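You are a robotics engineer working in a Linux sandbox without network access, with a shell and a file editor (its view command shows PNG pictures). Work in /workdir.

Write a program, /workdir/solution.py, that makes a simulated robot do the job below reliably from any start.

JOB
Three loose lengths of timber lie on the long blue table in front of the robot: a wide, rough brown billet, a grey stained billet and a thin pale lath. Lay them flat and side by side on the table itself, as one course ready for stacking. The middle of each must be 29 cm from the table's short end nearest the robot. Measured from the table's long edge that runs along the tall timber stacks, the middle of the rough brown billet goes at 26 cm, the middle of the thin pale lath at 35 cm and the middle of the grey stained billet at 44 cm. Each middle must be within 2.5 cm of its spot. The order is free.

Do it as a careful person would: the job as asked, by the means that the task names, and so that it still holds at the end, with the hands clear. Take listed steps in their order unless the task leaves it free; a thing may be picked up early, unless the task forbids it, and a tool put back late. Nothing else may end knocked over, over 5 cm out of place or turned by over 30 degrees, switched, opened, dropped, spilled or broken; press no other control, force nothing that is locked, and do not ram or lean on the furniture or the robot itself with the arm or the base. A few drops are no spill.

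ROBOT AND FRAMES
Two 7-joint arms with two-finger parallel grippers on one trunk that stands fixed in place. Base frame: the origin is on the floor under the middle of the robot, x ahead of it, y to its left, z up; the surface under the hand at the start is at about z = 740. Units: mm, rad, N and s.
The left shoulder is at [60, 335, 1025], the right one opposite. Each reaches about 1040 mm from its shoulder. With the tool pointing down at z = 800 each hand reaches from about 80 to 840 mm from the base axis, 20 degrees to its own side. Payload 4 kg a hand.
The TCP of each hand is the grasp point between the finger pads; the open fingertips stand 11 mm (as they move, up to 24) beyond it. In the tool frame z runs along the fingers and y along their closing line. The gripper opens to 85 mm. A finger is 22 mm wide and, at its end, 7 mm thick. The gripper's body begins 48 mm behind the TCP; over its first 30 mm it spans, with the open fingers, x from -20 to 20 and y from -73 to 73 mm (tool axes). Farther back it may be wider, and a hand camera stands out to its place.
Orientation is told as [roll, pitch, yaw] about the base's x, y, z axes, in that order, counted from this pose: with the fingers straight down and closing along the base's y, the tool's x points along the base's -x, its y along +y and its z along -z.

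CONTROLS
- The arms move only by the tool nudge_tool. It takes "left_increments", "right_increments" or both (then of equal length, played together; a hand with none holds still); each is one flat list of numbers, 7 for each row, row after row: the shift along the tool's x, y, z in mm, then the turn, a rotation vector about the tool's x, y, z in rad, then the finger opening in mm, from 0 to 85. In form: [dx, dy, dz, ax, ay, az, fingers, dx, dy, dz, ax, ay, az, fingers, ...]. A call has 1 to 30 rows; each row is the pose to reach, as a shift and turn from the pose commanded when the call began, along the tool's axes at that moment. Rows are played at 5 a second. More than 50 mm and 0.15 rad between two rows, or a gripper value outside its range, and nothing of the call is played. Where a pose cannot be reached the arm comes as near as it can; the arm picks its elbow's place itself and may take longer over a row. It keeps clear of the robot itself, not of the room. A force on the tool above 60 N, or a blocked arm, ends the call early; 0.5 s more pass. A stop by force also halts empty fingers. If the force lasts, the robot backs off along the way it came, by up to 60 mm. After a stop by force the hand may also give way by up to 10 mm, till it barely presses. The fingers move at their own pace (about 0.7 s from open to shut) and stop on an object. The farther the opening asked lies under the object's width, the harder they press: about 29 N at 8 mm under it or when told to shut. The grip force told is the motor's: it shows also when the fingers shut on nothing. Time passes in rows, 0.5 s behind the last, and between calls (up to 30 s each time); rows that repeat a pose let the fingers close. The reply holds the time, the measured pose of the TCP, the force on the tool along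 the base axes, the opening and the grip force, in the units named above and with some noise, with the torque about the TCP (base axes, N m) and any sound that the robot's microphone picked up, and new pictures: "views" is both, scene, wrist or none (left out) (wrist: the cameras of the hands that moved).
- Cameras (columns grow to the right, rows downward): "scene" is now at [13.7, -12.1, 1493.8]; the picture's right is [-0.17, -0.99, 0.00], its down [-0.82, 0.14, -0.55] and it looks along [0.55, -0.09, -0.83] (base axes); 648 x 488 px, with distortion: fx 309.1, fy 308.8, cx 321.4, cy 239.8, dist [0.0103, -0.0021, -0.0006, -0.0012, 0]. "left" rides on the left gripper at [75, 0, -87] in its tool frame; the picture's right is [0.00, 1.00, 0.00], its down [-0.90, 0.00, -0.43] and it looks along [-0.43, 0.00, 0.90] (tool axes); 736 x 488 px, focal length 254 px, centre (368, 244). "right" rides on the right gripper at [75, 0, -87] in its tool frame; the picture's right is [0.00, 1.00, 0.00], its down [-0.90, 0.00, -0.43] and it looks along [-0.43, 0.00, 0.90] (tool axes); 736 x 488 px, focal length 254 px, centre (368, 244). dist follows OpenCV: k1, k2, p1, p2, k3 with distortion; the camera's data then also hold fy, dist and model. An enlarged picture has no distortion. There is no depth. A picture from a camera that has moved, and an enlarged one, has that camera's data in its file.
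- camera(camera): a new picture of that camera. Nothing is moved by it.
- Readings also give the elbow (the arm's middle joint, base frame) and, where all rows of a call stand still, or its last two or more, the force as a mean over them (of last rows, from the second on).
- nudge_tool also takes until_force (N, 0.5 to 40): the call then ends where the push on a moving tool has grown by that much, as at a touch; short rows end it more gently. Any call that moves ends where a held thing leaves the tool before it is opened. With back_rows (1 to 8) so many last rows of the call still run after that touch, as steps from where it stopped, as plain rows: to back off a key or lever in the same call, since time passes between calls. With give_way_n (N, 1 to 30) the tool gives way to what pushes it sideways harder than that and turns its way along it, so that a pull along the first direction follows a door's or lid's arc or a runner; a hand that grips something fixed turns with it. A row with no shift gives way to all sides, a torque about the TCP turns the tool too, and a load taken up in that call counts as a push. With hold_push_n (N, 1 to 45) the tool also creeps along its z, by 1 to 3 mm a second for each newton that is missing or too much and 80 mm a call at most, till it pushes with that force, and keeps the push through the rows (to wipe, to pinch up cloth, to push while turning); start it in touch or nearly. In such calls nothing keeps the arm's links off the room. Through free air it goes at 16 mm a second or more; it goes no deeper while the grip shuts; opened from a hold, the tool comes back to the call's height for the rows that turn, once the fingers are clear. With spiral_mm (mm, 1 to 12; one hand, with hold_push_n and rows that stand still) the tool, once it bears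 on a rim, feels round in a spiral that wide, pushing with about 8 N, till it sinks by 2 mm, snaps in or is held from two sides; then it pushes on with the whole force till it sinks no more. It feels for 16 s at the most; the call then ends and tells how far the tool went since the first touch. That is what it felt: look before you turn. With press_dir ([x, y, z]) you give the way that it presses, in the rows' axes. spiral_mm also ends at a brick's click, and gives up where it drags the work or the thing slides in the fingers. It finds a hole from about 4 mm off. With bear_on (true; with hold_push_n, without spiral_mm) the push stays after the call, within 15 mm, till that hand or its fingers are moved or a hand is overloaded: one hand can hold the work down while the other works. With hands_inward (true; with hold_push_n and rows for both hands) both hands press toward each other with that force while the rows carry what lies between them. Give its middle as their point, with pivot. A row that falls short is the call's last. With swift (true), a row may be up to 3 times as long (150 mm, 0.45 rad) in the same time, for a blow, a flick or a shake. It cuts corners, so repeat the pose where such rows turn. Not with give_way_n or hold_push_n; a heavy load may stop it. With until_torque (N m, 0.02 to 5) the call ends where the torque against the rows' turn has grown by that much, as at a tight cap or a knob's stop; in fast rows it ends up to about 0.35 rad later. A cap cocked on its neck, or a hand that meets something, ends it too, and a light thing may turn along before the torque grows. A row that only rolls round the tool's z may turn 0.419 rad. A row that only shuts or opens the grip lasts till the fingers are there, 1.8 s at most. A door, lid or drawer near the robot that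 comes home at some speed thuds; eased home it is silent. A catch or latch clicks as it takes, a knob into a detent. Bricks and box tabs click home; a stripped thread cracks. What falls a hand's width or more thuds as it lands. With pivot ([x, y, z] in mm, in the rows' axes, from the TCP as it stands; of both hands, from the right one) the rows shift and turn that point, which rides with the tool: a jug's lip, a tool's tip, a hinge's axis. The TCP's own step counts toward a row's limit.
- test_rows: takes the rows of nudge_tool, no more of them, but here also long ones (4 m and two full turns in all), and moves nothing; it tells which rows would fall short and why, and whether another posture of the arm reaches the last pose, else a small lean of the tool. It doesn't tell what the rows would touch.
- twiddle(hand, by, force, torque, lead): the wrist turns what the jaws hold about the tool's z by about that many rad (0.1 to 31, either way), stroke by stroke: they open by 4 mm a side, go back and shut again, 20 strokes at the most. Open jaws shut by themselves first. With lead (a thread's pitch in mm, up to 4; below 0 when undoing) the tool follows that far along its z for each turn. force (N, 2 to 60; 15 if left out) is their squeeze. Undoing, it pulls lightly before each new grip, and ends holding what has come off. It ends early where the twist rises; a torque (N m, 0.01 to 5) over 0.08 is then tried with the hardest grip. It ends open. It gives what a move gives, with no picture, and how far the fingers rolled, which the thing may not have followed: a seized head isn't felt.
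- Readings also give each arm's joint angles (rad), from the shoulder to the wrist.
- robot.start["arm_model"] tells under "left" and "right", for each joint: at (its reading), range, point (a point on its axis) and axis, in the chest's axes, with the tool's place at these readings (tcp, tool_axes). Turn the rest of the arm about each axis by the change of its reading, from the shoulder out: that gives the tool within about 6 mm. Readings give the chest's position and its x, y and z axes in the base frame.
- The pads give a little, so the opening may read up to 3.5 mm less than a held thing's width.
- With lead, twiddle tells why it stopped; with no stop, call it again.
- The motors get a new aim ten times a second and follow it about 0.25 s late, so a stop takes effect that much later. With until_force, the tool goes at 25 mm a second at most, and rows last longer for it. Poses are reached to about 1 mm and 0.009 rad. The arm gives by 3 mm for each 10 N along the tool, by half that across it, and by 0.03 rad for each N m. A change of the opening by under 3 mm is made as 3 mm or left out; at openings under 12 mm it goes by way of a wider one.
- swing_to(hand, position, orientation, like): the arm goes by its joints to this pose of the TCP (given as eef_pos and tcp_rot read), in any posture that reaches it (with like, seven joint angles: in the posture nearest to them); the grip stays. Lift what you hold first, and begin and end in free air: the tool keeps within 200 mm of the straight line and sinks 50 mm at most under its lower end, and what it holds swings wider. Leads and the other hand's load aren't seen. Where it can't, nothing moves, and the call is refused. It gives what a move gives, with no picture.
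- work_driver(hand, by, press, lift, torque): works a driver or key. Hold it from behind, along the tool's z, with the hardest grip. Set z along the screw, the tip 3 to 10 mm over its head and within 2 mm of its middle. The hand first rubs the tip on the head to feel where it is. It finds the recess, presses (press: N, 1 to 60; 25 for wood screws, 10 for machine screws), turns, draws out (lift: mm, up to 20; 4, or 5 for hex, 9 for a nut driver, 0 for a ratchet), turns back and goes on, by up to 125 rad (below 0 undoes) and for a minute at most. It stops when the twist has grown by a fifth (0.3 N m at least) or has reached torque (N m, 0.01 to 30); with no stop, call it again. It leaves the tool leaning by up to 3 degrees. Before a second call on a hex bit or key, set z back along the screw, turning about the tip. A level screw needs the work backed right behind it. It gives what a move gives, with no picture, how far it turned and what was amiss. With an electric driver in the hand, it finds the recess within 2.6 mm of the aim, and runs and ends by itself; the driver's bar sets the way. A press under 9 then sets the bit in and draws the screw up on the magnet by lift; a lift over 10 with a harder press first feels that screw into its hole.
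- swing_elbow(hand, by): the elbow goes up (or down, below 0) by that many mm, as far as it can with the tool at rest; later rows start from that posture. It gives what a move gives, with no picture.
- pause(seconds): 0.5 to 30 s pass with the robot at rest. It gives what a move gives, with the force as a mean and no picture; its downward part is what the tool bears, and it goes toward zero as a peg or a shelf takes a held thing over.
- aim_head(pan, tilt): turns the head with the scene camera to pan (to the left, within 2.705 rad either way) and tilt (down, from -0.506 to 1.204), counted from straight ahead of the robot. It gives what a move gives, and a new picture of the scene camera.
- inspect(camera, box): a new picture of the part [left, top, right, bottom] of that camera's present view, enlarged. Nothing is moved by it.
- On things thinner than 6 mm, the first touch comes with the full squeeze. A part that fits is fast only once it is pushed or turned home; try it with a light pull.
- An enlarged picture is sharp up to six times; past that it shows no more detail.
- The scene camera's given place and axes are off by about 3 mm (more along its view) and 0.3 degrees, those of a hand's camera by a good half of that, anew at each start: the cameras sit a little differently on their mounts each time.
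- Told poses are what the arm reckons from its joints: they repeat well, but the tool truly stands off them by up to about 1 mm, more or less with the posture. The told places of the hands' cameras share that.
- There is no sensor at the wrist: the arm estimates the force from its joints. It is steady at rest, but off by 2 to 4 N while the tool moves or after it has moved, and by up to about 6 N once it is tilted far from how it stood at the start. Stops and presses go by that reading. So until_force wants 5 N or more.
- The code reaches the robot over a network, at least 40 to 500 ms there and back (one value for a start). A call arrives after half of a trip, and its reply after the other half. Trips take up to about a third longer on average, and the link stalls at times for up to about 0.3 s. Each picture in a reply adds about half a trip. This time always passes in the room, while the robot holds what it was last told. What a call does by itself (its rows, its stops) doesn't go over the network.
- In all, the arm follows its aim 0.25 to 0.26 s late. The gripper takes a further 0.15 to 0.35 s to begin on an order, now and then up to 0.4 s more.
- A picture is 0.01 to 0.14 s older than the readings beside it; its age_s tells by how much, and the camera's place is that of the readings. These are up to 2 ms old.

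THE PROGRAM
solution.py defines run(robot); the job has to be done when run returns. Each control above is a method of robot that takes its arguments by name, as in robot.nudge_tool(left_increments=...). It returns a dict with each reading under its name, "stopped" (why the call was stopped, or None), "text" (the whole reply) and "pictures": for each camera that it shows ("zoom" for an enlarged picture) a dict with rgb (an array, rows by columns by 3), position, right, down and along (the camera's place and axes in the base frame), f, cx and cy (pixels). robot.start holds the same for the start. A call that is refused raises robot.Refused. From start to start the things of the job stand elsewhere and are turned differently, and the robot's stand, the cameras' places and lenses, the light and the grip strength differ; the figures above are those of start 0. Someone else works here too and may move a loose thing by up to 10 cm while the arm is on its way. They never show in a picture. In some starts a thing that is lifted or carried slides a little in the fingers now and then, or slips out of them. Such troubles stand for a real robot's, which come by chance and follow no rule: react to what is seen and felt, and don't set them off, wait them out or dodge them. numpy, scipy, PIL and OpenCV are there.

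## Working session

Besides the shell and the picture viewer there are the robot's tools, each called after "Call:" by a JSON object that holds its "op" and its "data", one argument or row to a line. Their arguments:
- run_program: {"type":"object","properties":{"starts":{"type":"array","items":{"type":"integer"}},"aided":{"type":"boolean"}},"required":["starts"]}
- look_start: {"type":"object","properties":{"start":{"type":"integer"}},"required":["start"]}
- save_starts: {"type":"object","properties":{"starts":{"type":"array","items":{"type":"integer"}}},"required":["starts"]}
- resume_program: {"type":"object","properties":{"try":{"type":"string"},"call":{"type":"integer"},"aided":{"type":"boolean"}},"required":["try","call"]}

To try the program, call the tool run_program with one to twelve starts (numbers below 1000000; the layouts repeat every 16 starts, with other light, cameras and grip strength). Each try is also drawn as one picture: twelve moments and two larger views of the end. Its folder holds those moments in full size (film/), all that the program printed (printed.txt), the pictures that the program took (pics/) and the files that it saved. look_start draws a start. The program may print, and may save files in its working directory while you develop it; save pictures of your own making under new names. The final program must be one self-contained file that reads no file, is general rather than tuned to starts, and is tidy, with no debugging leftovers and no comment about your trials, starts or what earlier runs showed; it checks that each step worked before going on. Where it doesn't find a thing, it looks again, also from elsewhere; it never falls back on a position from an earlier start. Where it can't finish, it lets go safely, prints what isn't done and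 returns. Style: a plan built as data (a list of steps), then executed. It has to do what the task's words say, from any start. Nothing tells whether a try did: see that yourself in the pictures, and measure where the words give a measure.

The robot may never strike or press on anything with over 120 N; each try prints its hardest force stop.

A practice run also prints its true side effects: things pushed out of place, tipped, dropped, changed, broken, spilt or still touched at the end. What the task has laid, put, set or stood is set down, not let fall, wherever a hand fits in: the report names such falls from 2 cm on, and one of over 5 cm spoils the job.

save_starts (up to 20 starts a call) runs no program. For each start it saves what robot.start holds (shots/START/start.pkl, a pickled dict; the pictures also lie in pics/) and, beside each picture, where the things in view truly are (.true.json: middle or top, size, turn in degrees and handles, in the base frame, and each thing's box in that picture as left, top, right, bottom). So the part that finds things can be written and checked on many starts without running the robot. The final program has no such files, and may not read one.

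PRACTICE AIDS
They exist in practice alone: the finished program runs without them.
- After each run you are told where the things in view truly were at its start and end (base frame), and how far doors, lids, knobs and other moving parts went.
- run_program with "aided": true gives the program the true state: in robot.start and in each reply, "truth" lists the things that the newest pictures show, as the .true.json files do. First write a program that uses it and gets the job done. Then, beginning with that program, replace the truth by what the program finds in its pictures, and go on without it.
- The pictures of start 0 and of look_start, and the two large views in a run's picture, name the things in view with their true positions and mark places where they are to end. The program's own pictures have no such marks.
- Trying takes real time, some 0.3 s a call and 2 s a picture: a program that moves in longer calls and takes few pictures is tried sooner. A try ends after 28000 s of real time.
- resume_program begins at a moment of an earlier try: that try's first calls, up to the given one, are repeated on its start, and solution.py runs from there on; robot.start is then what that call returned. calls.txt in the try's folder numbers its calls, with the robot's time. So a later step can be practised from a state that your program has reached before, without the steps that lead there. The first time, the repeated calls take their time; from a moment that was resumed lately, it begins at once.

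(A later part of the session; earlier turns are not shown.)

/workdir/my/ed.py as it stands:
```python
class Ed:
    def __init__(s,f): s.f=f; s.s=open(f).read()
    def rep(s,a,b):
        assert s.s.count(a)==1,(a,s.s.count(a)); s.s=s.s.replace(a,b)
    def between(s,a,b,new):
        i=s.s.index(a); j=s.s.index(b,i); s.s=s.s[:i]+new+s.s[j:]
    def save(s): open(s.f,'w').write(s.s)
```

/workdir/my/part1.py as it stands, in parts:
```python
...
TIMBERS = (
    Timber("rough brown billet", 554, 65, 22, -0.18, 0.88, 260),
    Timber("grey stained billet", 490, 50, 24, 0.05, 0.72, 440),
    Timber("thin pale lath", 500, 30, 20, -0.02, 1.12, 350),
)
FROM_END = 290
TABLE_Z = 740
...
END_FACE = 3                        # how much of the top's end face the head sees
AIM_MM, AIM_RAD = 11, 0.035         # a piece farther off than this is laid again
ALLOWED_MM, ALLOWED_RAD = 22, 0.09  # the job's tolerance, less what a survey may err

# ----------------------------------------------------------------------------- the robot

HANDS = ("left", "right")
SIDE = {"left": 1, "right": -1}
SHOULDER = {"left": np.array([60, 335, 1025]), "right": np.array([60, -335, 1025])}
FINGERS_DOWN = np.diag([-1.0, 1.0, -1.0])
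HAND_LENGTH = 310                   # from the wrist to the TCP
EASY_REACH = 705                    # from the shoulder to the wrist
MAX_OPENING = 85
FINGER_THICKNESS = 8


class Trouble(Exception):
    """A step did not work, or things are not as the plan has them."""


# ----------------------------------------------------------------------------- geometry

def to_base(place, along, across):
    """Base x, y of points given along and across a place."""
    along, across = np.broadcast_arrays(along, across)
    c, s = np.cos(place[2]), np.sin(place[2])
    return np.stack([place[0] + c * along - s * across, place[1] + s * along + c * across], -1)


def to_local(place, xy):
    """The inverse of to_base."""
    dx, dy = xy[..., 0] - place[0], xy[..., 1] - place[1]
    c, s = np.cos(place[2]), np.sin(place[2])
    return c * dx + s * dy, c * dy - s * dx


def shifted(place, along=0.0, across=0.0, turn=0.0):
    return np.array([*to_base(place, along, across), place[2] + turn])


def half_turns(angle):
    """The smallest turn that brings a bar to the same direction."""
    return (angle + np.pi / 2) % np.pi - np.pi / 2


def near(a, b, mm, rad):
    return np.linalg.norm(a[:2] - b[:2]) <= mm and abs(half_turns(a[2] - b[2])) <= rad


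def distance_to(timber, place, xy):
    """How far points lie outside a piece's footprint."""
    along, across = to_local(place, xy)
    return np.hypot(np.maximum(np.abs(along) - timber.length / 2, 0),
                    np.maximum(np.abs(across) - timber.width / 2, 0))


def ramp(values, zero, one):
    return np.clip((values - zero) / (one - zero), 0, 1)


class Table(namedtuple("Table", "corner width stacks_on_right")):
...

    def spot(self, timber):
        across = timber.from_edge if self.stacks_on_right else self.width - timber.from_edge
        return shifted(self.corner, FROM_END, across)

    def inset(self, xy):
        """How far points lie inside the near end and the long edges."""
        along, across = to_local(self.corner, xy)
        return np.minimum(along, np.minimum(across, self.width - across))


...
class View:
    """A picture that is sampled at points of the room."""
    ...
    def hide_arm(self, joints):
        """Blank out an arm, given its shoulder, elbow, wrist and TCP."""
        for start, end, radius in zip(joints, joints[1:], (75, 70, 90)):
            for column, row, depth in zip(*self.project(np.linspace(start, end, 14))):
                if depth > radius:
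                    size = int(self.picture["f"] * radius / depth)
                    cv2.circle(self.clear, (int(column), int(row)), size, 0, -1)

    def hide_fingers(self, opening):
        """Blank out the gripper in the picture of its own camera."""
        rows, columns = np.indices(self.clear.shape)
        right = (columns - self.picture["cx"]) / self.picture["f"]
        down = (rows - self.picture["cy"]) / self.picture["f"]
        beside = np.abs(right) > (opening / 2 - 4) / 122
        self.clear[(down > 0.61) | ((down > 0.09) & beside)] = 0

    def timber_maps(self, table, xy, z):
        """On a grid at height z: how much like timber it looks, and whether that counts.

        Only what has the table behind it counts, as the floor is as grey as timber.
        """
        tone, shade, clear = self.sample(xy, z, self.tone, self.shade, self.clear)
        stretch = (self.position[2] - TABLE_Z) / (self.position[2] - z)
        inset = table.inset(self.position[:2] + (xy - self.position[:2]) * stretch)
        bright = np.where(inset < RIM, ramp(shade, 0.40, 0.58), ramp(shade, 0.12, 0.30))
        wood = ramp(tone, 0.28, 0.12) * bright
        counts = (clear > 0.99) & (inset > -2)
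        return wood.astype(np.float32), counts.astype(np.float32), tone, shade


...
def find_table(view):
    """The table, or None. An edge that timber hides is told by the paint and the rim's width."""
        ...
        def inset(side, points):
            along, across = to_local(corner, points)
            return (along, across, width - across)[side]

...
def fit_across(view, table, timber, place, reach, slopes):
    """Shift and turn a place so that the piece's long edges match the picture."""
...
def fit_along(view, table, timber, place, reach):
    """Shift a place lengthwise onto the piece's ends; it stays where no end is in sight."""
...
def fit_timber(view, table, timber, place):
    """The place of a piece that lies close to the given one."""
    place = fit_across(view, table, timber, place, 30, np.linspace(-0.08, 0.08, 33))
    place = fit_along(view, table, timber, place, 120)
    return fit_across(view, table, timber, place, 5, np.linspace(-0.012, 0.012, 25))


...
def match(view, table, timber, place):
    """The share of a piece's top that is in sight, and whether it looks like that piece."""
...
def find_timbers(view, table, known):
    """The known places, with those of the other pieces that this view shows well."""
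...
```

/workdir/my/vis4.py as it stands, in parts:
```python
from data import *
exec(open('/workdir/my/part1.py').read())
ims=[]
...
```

View /workdir/my/a.png

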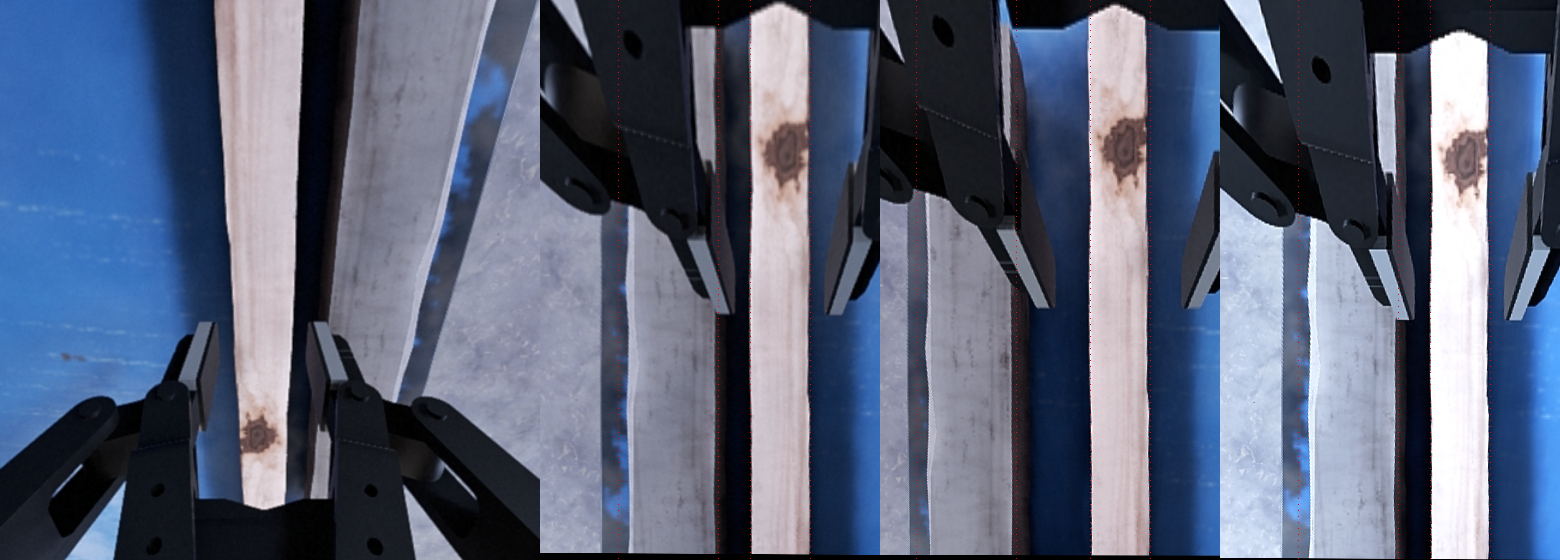

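```bash
cd /workdir/my; python3 - <<'EOF'
from ed import Ed
e=Ed('part1.py')
e.between("AIM_MM, AIM_RAD =","\n# ----------------------------------------------------------------------------- the robot",'''AIM = 10, 0.03                      # mm and rad; a piece farther off is laid again
ALLOWED = 20, 0.09                  # the job's tolerance, less what a survey may err
MAX_PLANS = 12
''')
e.between("FINGER_THICKNESS = 8","\n\nclass Trouble",'''FINGER_THICKNESS = 8
LEAST_ROOM = 10                     # beside a piece, for a finger to be tried there
TOUCH = 12                          # the rise in force that ends a move toward the table
SLIDE_PUSH, SLIDE_BY = 12, 30
HIGH_HOVER, LOW_HOVER = 180, 50     # along the fingers, back from the gripping pose
LIFT, LIFT_OVER = 35, 45            # over the bare table, and over other timber
CLEAR_Z = 930                       # above this a hand travels freely
PARK = 450, 455, 1000               # x, y to the hand's own side, z
PARK_YAW = 0.35                     # outward, which keeps the last joint off its end
ELBOW_OUT = [-1.1, 0.7, -1.4, 1.6, 0.7, 1.45, 2.4]
HEAD_POSES = ((0.0, 1.0), (0.2, 0.85), (-0.2, 1.15))
LOOKOUT = 400, 150, 1080            # from here a hand's camera overlooks the table
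''')
e.between("    def spot(self","    def inset(self",'''    def spot(self, timber):
        """Where a piece is to lie, along and across the table."""
        return FROM_END, timber.from_edge if self.stacks_on_right else self.width - timber.from_edge

    def place(self, spot):
        return shifted(self.corner, *spot)

''')
e.rep('''def ramp(values''','''def gap_to_others(timber, place, places):
    """The least distance from a piece at this place to any other piece."""
    points = to_base(place, np.linspace(-0.5, 0.5, 41)[:, None] * timber.length,
                     np.linspace(-0.5, 0.5, 5) * timber.width)
    return min((distance_to(other, at, points).min() for other, at in places.items() if other != timber),
               default=np.inf)


def finger_room(timber, place, places):
    """The free width to the right and to the left of a piece's middle."""
    room = []
    for side in (-1, 1):
        points = to_base(place, np.linspace(-20, 20, 5), side * timber.width / 2)
        room.append(min((distance_to(other, at, points).min() for other, at in places.items()
                         if other != timber and side * to_local(place, nearest_on(other, at, place))[1] >= 0),
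                        default=np.inf))
    return np.array(room)


def nearest_on(timber, place, xy):
    """The point of a piece's middle line that is nearest to xy."""
    return to_base(place, np.clip(to_local(place, xy)[0], -timber.length / 2, timber.length / 2), 0)


def finger_clearances(timber, place, places):
    """How far the right and the left finger are to stand off a piece's sides."""
    widest = min(11, (MAX_OPENING - timber.width) / 2)
    return np.clip((finger_room(timber, place, places) - FINGER_THICKNESS) / 2, 3.5, widest)


def ramp(values''')
e.rep('''    def timber_maps(self''','''    def mount_error(self):
        """How far a hand's camera sits to its right, by where the open fingers mirror each other."""
        dark = ramp(np.asarray(self.picture["rgb"], np.float32).max(2), 100, 60)
        row, column = int(self.picture["cy"]), int(self.picture["cx"])
        band = dark[row + 26:row + 106]
        mirrored = band[:, column - 150:column - 20][:, ::-1]
        shift = min(range(-16, 17),
                    key=lambda s: np.abs(mirrored - band[:, column + 20 + s:column + 150 + s]).mean())
        return -shift / 2 * FINGER_DEPTH / self.picture["f"]

    def timber_maps(self''')
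e.rep("(opening / 2 - 4) / 122","(opening / 2 - 4) / FINGER_DEPTH")
e.rep("LEAST_ROOM = 10 ","FINGER_DEPTH = 120                  # of the fingertips, in their camera's view\nLEAST_ROOM = 10 ")
e.save()
EOF
cat > part2.py <<'EOF'


# ----------------------------------------------------------------------------- planning

Move = namedtuple("Move", "timber spot steps")
Step = namedtuple("Step", "action move")
CARRY = ("approach", "line_up", "descend", "grip", "lift", "carry", "set_down", "release", "check")
SLIDE = ("approach", "line_up", "slide", "check")


def crosses_others(timber, source, target, places):
    """Whether the straight way between two places leads over another piece."""
    way = np.array([*(target - source)[:2], half_turns(target[2] - source[2])])
    return any(gap_to_others(timber, source + share * way, places) < 4 for share in np.linspace(0.1, 1, 19))


def next_move(table, places, wedged):
    """The best move toward the finished course, or None. No finger fits beside wedged pieces."""
    goals = {timber: table.place(table.spot(timber)) for timber in places}
    to_do = [timber for timber in TIMBERS if timber in places and not near(places[timber], goals[timber], *AIM)]
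    grippable = [timber for timber in to_do
                 if timber not in wedged and finger_room(timber, places[timber], places).min() >= LEAST_ROOM]

    ready = [timber for timber in grippable if gap_to_others(timber, goals[timber], places) >= 20]
    if ready:
        timber = min(ready, key=lambda t: crosses_others(t, places[t], goals[t], places))
        return Move(timber, table.spot(timber), CARRY)

    slides = []
    for timber in to_do:
        if timber not in grippable:
            right, left = finger_room(timber, places[timber], places)
            place = shifted(places[timber], across=SLIDE_BY if left > right else -SLIDE_BY)
            if max(right, left) >= SLIDE_BY + LEAST_ROOM and table.inset(place) > 60:
                slides.append((table.inset(place), Move(timber, to_local(table.corner, place), SLIDE)))
    if slides:
        return max(slides, key=lambda slide: slide[0])[1]

    for timber in grippable:
        def in_nobodys_way(spot):
            return min(gap_to_others(timber, table.place(spot), others) for others in (places, goals)) >= 35

        if any(gap_to_others(other, goals[other], {timber: places[timber]}) < 20 for other in to_do):
            spots = [(FROM_END, across) for across in np.arange(80, table.width - 80, 10)]
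            spots = sorted(spots, key=lambda spot: np.linalg.norm((table.place(spot) - places[timber])[:2]))
            for spot in filter(in_nobodys_way, spots):
                return Move(timber, spot, CARRY)
    return None


def build_plan(table, places, wedged):
    """The list of steps that leads from these places to the finished course."""
    places, wedged, plan = dict(places), set(wedged), []
    for _ in range(3 * len(TIMBERS)):
        move = next_move(table, places, wedged)
        if move is None:
            break
        plan += [Step(action, move) for action in move.steps]
        yaw = places[move.timber][2] if move.steps == SLIDE else table.corner[2]
        places[move.timber] = np.array([*table.place(move.spot)[:2], yaw])
        wedged.discard(move.timber)
    return plan


# ----------------------------------------------------------------------------- moving

def tool_axes(yaw, lean=0.0):
    """The tool's axes with the fingers down, their tips leaning ahead by lean."""
    return Rotation.from_euler("yz", [-lean, yaw]).as_matrix() @ FINGERS_DOWN


def fingertip_reach(opening):
    """How far the fingertips stand beyond the TCP; they swing on links as they shut."""
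    return 11 + 0.92 * (np.sqrt(57.15 ** 2 - (opening / 2 - 4.9) ** 2) - 43.04)


def stretch(hand, place, lean):
    """The distance from the shoulder to the wrist, at its longest while working at a place."""
    point, fingers = np.array([*place[:2], TABLE_Z + 25]), tool_axes(half_turns(place[2]), lean)[:, 2]
    return max(np.linalg.norm(point - (HAND_LENGTH + back) * fingers - SHOULDER[hand])
               for back in (0, HIGH_HOVER))


def choose_hand(source, target):
    """The hand that reaches both places best, and the least lean that it needs."""
    for lean in (0.0, 0.1, 0.2, 0.3):
        needs = {hand: max(stretch(hand, source, lean), stretch(hand, target, lean)) for hand in HANDS}
        hand = min(needs, key=needs.get)
        if needs[hand] <= EASY_REACH:
            break
    return hand, lean


class Arms:
    """Straight moves to poses in the base frame, and the pictures that come with them."""

    def __init__(self, robot):
        self.robot = robot
        self.reply = robot.start

    def read(self, hand, name):
        return np.array(self.reply[f"{hand}_{name}"], float)

    def position(self, hand):
        return self.read(hand, "eef_pos")

    def axes(self, hand):
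        return Rotation.from_euler("xyz", self.read(hand, "tcp_rot")).as_matrix() @ FINGERS_DOWN

    def nudge(self, hand, position, axes, opening, step, **options):
        """One call along a straight line, in rows of step mm; tells whether it ran to its end."""
        now = self.axes(hand)
        shift = now.T @ (position - self.position(hand))
        turn = Rotation.from_matrix(now.T @ axes).as_rotvec()
        count = int(min(29, max(1, np.linalg.norm(shift) / step + 1, np.linalg.norm(turn) / 0.08 + 1)))
        shares = [*np.arange(1, count + 1) / count, 1]
        rows = [float(value) for share in shares for value in (*share * shift, *share * turn, opening)]
        self.reply = self.robot.nudge_tool(**{f"{hand}_increments": rows}, **options)
        return not self.reply["stopped"]

    def go(self, hand, position, axes, opening, step=40, within=5, **options):
        """Move through free air."""
        for _ in range(2):
            if not self.nudge(hand, position, axes, opening, step, **options):
                raise Trouble(f"the {hand} hand was stopped: {self.reply['stopped']}")
            if np.linalg.norm(self.position(hand) - position) <= within:
                return
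        raise Trouble(f"the {hand} hand fell short of its aim")

    def lower(self, hand, position, axes, opening):
        """Move down gently until there or on something; returns how far above position it ended.

        The force estimate can stop a free move too, so only a stop that repeats is a touch.
        """
        last_stop = np.inf
        for _ in range(5):
            arrived = self.nudge(hand, position, axes, opening, 4, until_force=TOUCH)
            z = self.position(hand)[2]
            if arrived or last_stop - z < 2.5:
                break
            last_stop = z
        return z - position[2]

    def set_fingers(self, hand, opening):
        self.reply = self.robot.nudge_tool(**{f"{hand}_increments": [0, 0, 0, 0, 0, 0, float(opening)] * 2})

    def rise(self, hand):
        """Go straight up to the height of free travel, the fingers as they are."""
        x, y, z = self.position(hand)
        if z < CLEAR_Z - 15:
            inward = SHOULDER[hand][:2] - (x, y)
            opening = min(MAX_OPENING, max(0.0, float(self.read(hand, "opening"))))
            axes = self.axes(hand)
            self.go(hand, np.array([x, y, max(z, TABLE_Z + 90)]), axes, opening, step=20, within=12)
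            self.go(hand, np.array([*((x, y) + 0.05 * inward), CLEAR_Z]), axes, opening, within=25)

    def park(self):
        """Both hands beside the table, out of the head's view, with the elbows outward."""
        for hand in HANDS:
            position, yaw = np.array(PARK) * (1, SIDE[hand], 1), SIDE[hand] * PARK_YAW
            if np.linalg.norm(self.position(hand) - position) > 25:
                self.rise(hand)
                self.go(hand, position, tool_axes(yaw), MAX_OPENING, within=25)
            if self.read(hand, "joint angles")[2] > 0:
                try:
                    self.reply = self.robot.swing_to(hand=hand, position=position.tolist(),
                                                     orientation=[0, 0, yaw], like=ELBOW_OUT)
                except self.robot.Refused:
                    print(f"the {hand} arm keeps its posture")

    def head_view(self):
        view = View(self.reply["pictures"]["scene"])
        for hand in HANDS:
            tcp = self.position(hand)
            wrist = tcp - HAND_LENGTH * self.axes(hand)[:, 2]
            view.hide_arm([SHOULDER[hand], self.read(hand, "elbow"), wrist, tcp])
        return view

    def hand_view(self, hand, mount_error=None):
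        """The hand's view, and its camera's mount error, which open fingers tell if not given."""
        view = View(self.reply["pictures"][hand])
        if mount_error is None:
            mount_error = view.mount_error()
        view.position = view.position + mount_error * view.axes[0]
        view.hide_fingers(float(self.read(hand, "opening")))
        return view, mount_error

    def overviews(self):
        """Views of the table from ever other standpoints."""
        for pan, tilt in HEAD_POSES:
            self.reply = self.robot.aim_head(pan=pan, tilt=tilt)
            yield self.head_view()
        self.reply = self.robot.aim_head(pan=HEAD_POSES[0][0], tilt=HEAD_POSES[0][1])
        for hand in HANDS:
            position = np.array(LOOKOUT) * (1, SIDE[hand], 1)
            self.go(hand, position, tool_axes(0), MAX_OPENING, within=25, views="wrist")
            view, _ = self.hand_view(hand)
            self.park()
            yield view


# ----------------------------------------------------------------------------- working

class Worker:
    """Executes the steps of a plan; each action of a step is a method here."""

    def __init__(self, robot):
        self.arms = Arms(robot)
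        self.table = None
        self.places = {}        # of the pieces, as the last survey saw them
        self.wedged = set()     # pieces beside which a finger found no room
        self.held = None        # the piece that the fingers were shut on
        self.hand = None        # this and what follows belong to the move in hand
        self.lean = self.mount_error = self.found = self.target = None
        self.opening = self.grip_z = self.carry_z = None

    def survey(self):
        """Clear the view, then find the table and every piece anew."""
        self.arms.park()
        self.places = {}
        for view in self.arms.overviews():
            if not self.places:
                self.table = find_table(view) or self.table
            if self.table is not None:
                self.places = find_timbers(view, self.table, self.places)
            if len(self.places) == len(TIMBERS):
                return

    def pose_at(self, place, z, back=0.0):
        """The hand's position and axes at a place, drawn back along the fingers."""
        axes = tool_axes(half_turns(place[2]), self.lean)
        return np.array([*place[:2], z]) - back * axes[:, 2], axes

    def holds(self):
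        return self.held is not None and abs(self.arms.read(self.hand, "opening") - self.held.width) < 6

    def approach(self, move):
        """Hover high over the piece and find it with the hand's camera."""
        timber, surveyed = move.timber, self.places[move.timber]
        target = self.table.place(move.spot)
        self.hand, self.lean = choose_hand(surveyed, target)
        self.grip_z = TABLE_Z + 3 + fingertip_reach(timber.width) * np.cos(self.lean) + 11 * np.sin(self.lean)
        self.arms.go(self.hand, *self.pose_at(surveyed, self.grip_z, HIGH_HOVER), MAX_OPENING, views="wrist")
        view, self.mount_error = self.arms.hand_view(self.hand)
        self.found = fit_timber(view, self.table, timber, surveyed)
        if not (match(view, self.table, timber, self.found).agrees and near(self.found, surveyed, 24, 0.04)):
            raise Trouble(f"the {timber.name} is not where the survey saw it")
        # The head's camera errs alike on the piece and on the table, so the target shifts along.
        self.target = target + (*(self.found - surveyed)[:2], 0)

    def line_up(self, move):
        """Hover just over the piece, measure it closely, and see that nothing has moved."""
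        timber = move.timber
        self.opening = timber.width + finger_clearances(timber, self.places[timber], self.places).sum()
        self.arms.go(self.hand, *self.pose_at(self.found, self.grip_z, LOW_HOVER), self.opening,
                     step=25, views="both")
        view, _ = self.arms.hand_view(self.hand, self.mount_error)
        found = fit_across(view, self.table, timber, self.found, 30, np.linspace(-0.06, 0.06, 41))
        if not (match(view, self.table, timber, found).agrees and near(found, self.found, 6, 0.025)):
            raise Trouble(f"the {timber.name} has moved")
        self.found = found
        view = self.arms.head_view()
        for piece, place in self.places.items():
            seen = match(view, self.table, piece, place)
            slid = not near(fit_along(view, self.table, piece, place, 120), place, 20, np.inf)
            if seen.in_sight > 0.2 and (slid or not seen.agrees):
                raise Trouble(f"the {piece.name} has moved")

    def descend(self, move):
        """Bring the open fingers down on either side of the piece."""
        timber = move.timber
        right, left = finger_clearances(timber, self.places[timber], self.places)
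        self.found = shifted(self.found, across=(left - right) / 2)
        self.arms.go(self.hand, *self.pose_at(self.found, self.grip_z, LOW_HOVER - 15), self.opening,
                     step=15, within=2)
        if self.arms.lower(self.hand, *self.pose_at(self.found, self.grip_z), self.opening) > 6:
            if min(right, left) < 6:
                self.wedged.add(timber)
            raise Trouble(f"the fingers met something on their way down at the {timber.name}")

    def grip(self, move):
        self.held = move.timber
        self.arms.set_fingers(self.hand, 0)
        if not self.holds():
            raise Trouble(f"what the fingers shut on is not as wide as the {move.timber.name}")

    def move_held(self, place, step):
        self.arms.go(self.hand, *self.pose_at(place, self.carry_z), 0, step=step)
        if not self.holds():
            raise Trouble(f"the {self.held.name} has slipped out")

    def lift(self, move):
        crossing = crosses_others(move.timber, self.places[move.timber], self.target, self.places)
        self.carry_z = self.grip_z + (LIFT_OVER if crossing else LIFT)
        self.move_held(self.found, step=10)

    def carry(self, move):
        self.move_held(self.target, step=25)

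    def set_down(self, move):
        """Lower the piece till the table bears it; it may have sunk a little in the fingers."""
        above = self.arms.lower(self.hand, *self.pose_at(self.target, self.grip_z - 1), 0)
        if not self.holds():
            raise Trouble(f"the {move.timber.name} has slipped out")
        if above > 16:
            raise Trouble(f"the {move.timber.name} met something above the table")

    def release(self, move):
        opening = move.timber.width + 2 * finger_clearances(move.timber, self.target, self.places).min()
        self.arms.set_fingers(self.hand, opening)
        if self.arms.read(self.hand, "opening") < opening - 3:
            raise Trouble("the fingers did not open")
        self.held = None

    def slide(self, move):
        """Draw a piece away from its neighbour with the shut fingertips on its top."""
        top = TABLE_Z + move.timber.height + fingertip_reach(0)
        self.arms.set_fingers(self.hand, 0)
        position, axes = self.pose_at(self.found, top - 5)
        if self.arms.lower(self.hand, position, axes, 0) > 15:
            raise Trouble(f"the fingertips met something above the {move.timber.name}")
        for xy in (self.found[:2], self.target[:2]):
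            position = np.array([*xy, self.arms.position(self.hand)[2]])
            if not self.arms.nudge(self.hand, position, axes, 0, 3, hold_push_n=SLIDE_PUSH):
                raise Trouble(f"the slide was stopped: {self.arms.reply['stopped']}")

    def check(self, move):
        """Survey again: the piece is to be at its target, and the others where they were."""
        before = self.places
        self.wedged.discard(move.timber)
        self.survey()
        for timber, place in before.items():
            tolerance = AIM
            if timber == move.timber:
                place, tolerance = self.table.place(move.spot), AIM if move.steps == CARRY else (12, np.inf)
            if timber not in self.places or not near(self.places[timber], place, *tolerance):
                raise Trouble(f"the {timber.name} does not lie as planned")

    def let_go(self):
        """After trouble: put back what is still held, and open the fingers."""
        if self.held is None:
            return
        arms, hand = self.arms, self.hand
        arms.reply = arms.robot.pause(seconds=1)
        if self.holds() and arms.position(hand)[2] > self.grip_z + 4:
            here = arms.position(hand)
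            arms.nudge(hand, np.array([*here[:2], self.carry_z]), arms.axes(hand), 0, 10)
            arms.nudge(hand, *self.pose_at(self.found, self.carry_z), 0, 20)
            arms.lower(hand, np.array([*arms.position(hand)[:2], self.grip_z - 1]), arms.axes(hand), 0)
        if arms.read(hand, "opening") > 5:
            arms.set_fingers(hand, min(MAX_OPENING, arms.read(hand, "opening") + 8))
        self.held = None

    def left_to_do(self, tolerance):
        """In words, what the last survey shows to be undone."""
        if self.table is None:
            return ["the table was not found"]
        undone = []
        for timber in TIMBERS:
            if timber not in self.places:
                undone.append(f"the {timber.name} was not found")
            elif not near(self.places[timber], self.table.place(self.table.spot(timber)), *tolerance):
                undone.append(f"the {timber.name} is not on its spot")
        return undone


def run(robot):
    worker = Worker(robot)
    surveyed = False
    for plans_made in range(MAX_PLANS + 1):
        try:
            if not surveyed:
                worker.let_go()
                worker.survey()
            surveyed = True
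            plan = build_plan(worker.table, worker.places, worker.wedged)
            if not plan or plans_made == MAX_PLANS:
                break
            for step in plan:
                getattr(worker, step.action)(step.move)
        except (Trouble, robot.Refused) as trouble:
            print(f"planning anew: {trouble}")
            surveyed = False
    undone = worker.left_to_do(ALLOWED) if surveyed else ["the last survey could not be made"]
    print("not done: " + "; ".join(undone) if undone else "done: the three pieces lie on their spots")
EOF
cat > devtail.py <<'EOF'


# ---- development wrapper
import pickle as _pk, traceback as _tb, builtins as _bi
_OUT=[]; _LOG=[]
def print(*a): _OUT.append(' '.join(str(x) for x in a))
np.set_printoptions(precision=2,suppress=True)
class _Proxy:
    def __init__(s,r): s._r=r; s.start=r.start; s.Refused=r.Refused; s.tag='start'; s.n=0
    def __getattr__(s,name):
        f=getattr(s._r,name)
        def g(**kw):
            r=f(**kw); s.n+=1
            h=[k.split('_')[0] for k in kw if k.endswith('increments')]
            extra=[l for l in r['text'].split('\n') if not l.startswith(('left_','right_','chest','head','time')) and 'joints allow' not in l and l!=r['stopped']]
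            if h: h=h[0]; _OUT.append(f"    {s.n} t{r['time']} {s.tag} {h} {r[h+'_eef_pos']} F{r[h+'_ft_force']} o{r[h+'_opening']} j7 {r[h+'_joint angles'][6]}"+(f" STOP {r['stopped'][:110]}" if r['stopped'] else '')+(f' EXTRA {extra}' if extra else ''))
            if r.get('pictures'): _LOG.append(dict(tag=s.tag,read={k:v for k,v in r.items() if k not in('pictures',)},pictures=r['pictures']))
            return r
        return g
def _wrap(name):
    f=getattr(Worker,name)
    def g(self,*a):
        self.arms.robot.tag=name
        if name=='approach': print('MOVE',a[0].timber.name,np.array(a[0].spot),a[0].steps[2])
        _hook(self,name,a)
        r=f(self,*a)
        if name=='survey' and self.table is not None: print('SURVEY',self.table.corner,round(self.table.width),[(t.name.split()[1],np.array([*to_local(self.table.corner,p),np.degrees(half_turns(p[2]-self.table.corner[2]))]).round(1).tolist()) for t,p in self.places.items()])
        if name in('approach','line_up'): print('  found',self.hand,self.lean,self.found,'target',self.target,'mount',round(self.mount_error,1),'open',self.opening)
        return r
    setattr(Worker,name,g)
def _hook(w,name,a): pass
def _before(p): pass
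for _n in set(CARRY+SLIDE+('survey','let_go')): _wrap(_n)
_run=run
def run(robot):
    p=_Proxy(robot)
    try:
        _before(p); _run(p)
    except Exception:
        _OUT.append(_tb.format_exc()); raise
    finally:
        open('out.txt','w').write('\n'.join(_OUT)+'\n'); _pk.dump(_LOG,open('log.pkl','wb'))
        _bi.print('\n'.join(l[:150] for l in _OUT if l.startswith(('planning','done','not done','the '))))
EOF
cat > build.sh <<'EOF'
#!/bin/bash
cd /workdir/my; cat part1.py part2.py "$@" > ../solution.py; python3 -c "import sys; sys.path.insert(0,'/workdir'); import solution"; rm -rf ../__pycache__
EOF
chmod +x build.sh; ./build.sh devtail.py
```

```text
(no output)
```

Call:
{"op": "run_program", "data": {
  "starts": [0,13,5]
}}

```text
start 0: the program ran to its end; ended at 104 s after 42 calls; force stops 0; side effects: none; picture: runs/005_start0/film.png
truly, at the start (base frame, mm): rough dark billet middle [566.0, -313.0, 751.0], turned 90.0 degrees; far table top top [420.0, -80.0, 740.0], turned 90.0 degrees; sticker lath middle [559.0, 114.0, 750.0], turned 90.0 degrees; stained billet middle [490.0, 229.0, 752.0], turned 90.0 degrees
truly, at the end (base frame, mm): rough dark billet middle [537.0, -165.0, 751.0], turned 90.0 degrees; far table top top [420.0, -80.0, 740.0], turned 90.0 degrees; sticker lath middle [539.0, -71.0, 750.0], turned 90.0 degrees; stained billet middle [543.0, 17.0, 752.0], turned 90.0 degrees
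done: the three pieces lie on their spots

start 13: the program ran to its end; ended at 123 s after 43 calls; force stops 0; side effects: none; picture: runs/005_start13/film.png
truly, at the start (base frame, mm): rough dark billet middle [471.0, -146.0, 751.0], turned 90.0 degrees; far table top top [420.0, -30.0, 740.0], turned 90.0 degrees; sticker lath middle [494.0, 204.0, 750.0], turned 90.0 degrees; stained billet middle [429.0, 260.0, 752.0], turned 90.0 degrees
truly, at the end (base frame, mm): rough dark billet middle [540.0, -112.0, 751.0], turned 90.0 degrees; far table top top [420.0, -30.0, 740.0], turned 90.0 degrees; sticker lath middle [541.0, -20.0, 750.0], turned 89.0 degrees; stained billet middle [544.0, 73.0, 752.0], turned 90.0 degrees
done: the three pieces lie on their spots

start 5: the program ran to its end; ended at 121 s after 56 calls; force stops 0; side effects: none; picture: runs/005_start5/film.png
truly, at the start (base frame, mm): rough dark billet middle [546.0, -299.0, 751.0], turned 90.0 degrees; far table top top [470.0, 20.0, 740.0], turned 90.0 degrees; sticker lath middle [748.0, 200.0, 750.0], turned 90.0 degrees; stained billet middle [626.0, 328.0, 752.0], turned 90.0 degrees
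truly, at the end (base frame, mm): rough dark billet middle [581.0, -67.0, 751.0], turned 90.0 degrees; far table top top [470.0, 20.0, 740.0], turned 90.0 degrees; sticker lath middle [588.0, 26.0, 750.0], turned 90.0 degrees; stained billet middle [587.0, 119.0, 752.0], turned 90.0 degrees
planning anew: the rough brown billet does not lie as planned
done: the three pieces lie on their spots
```

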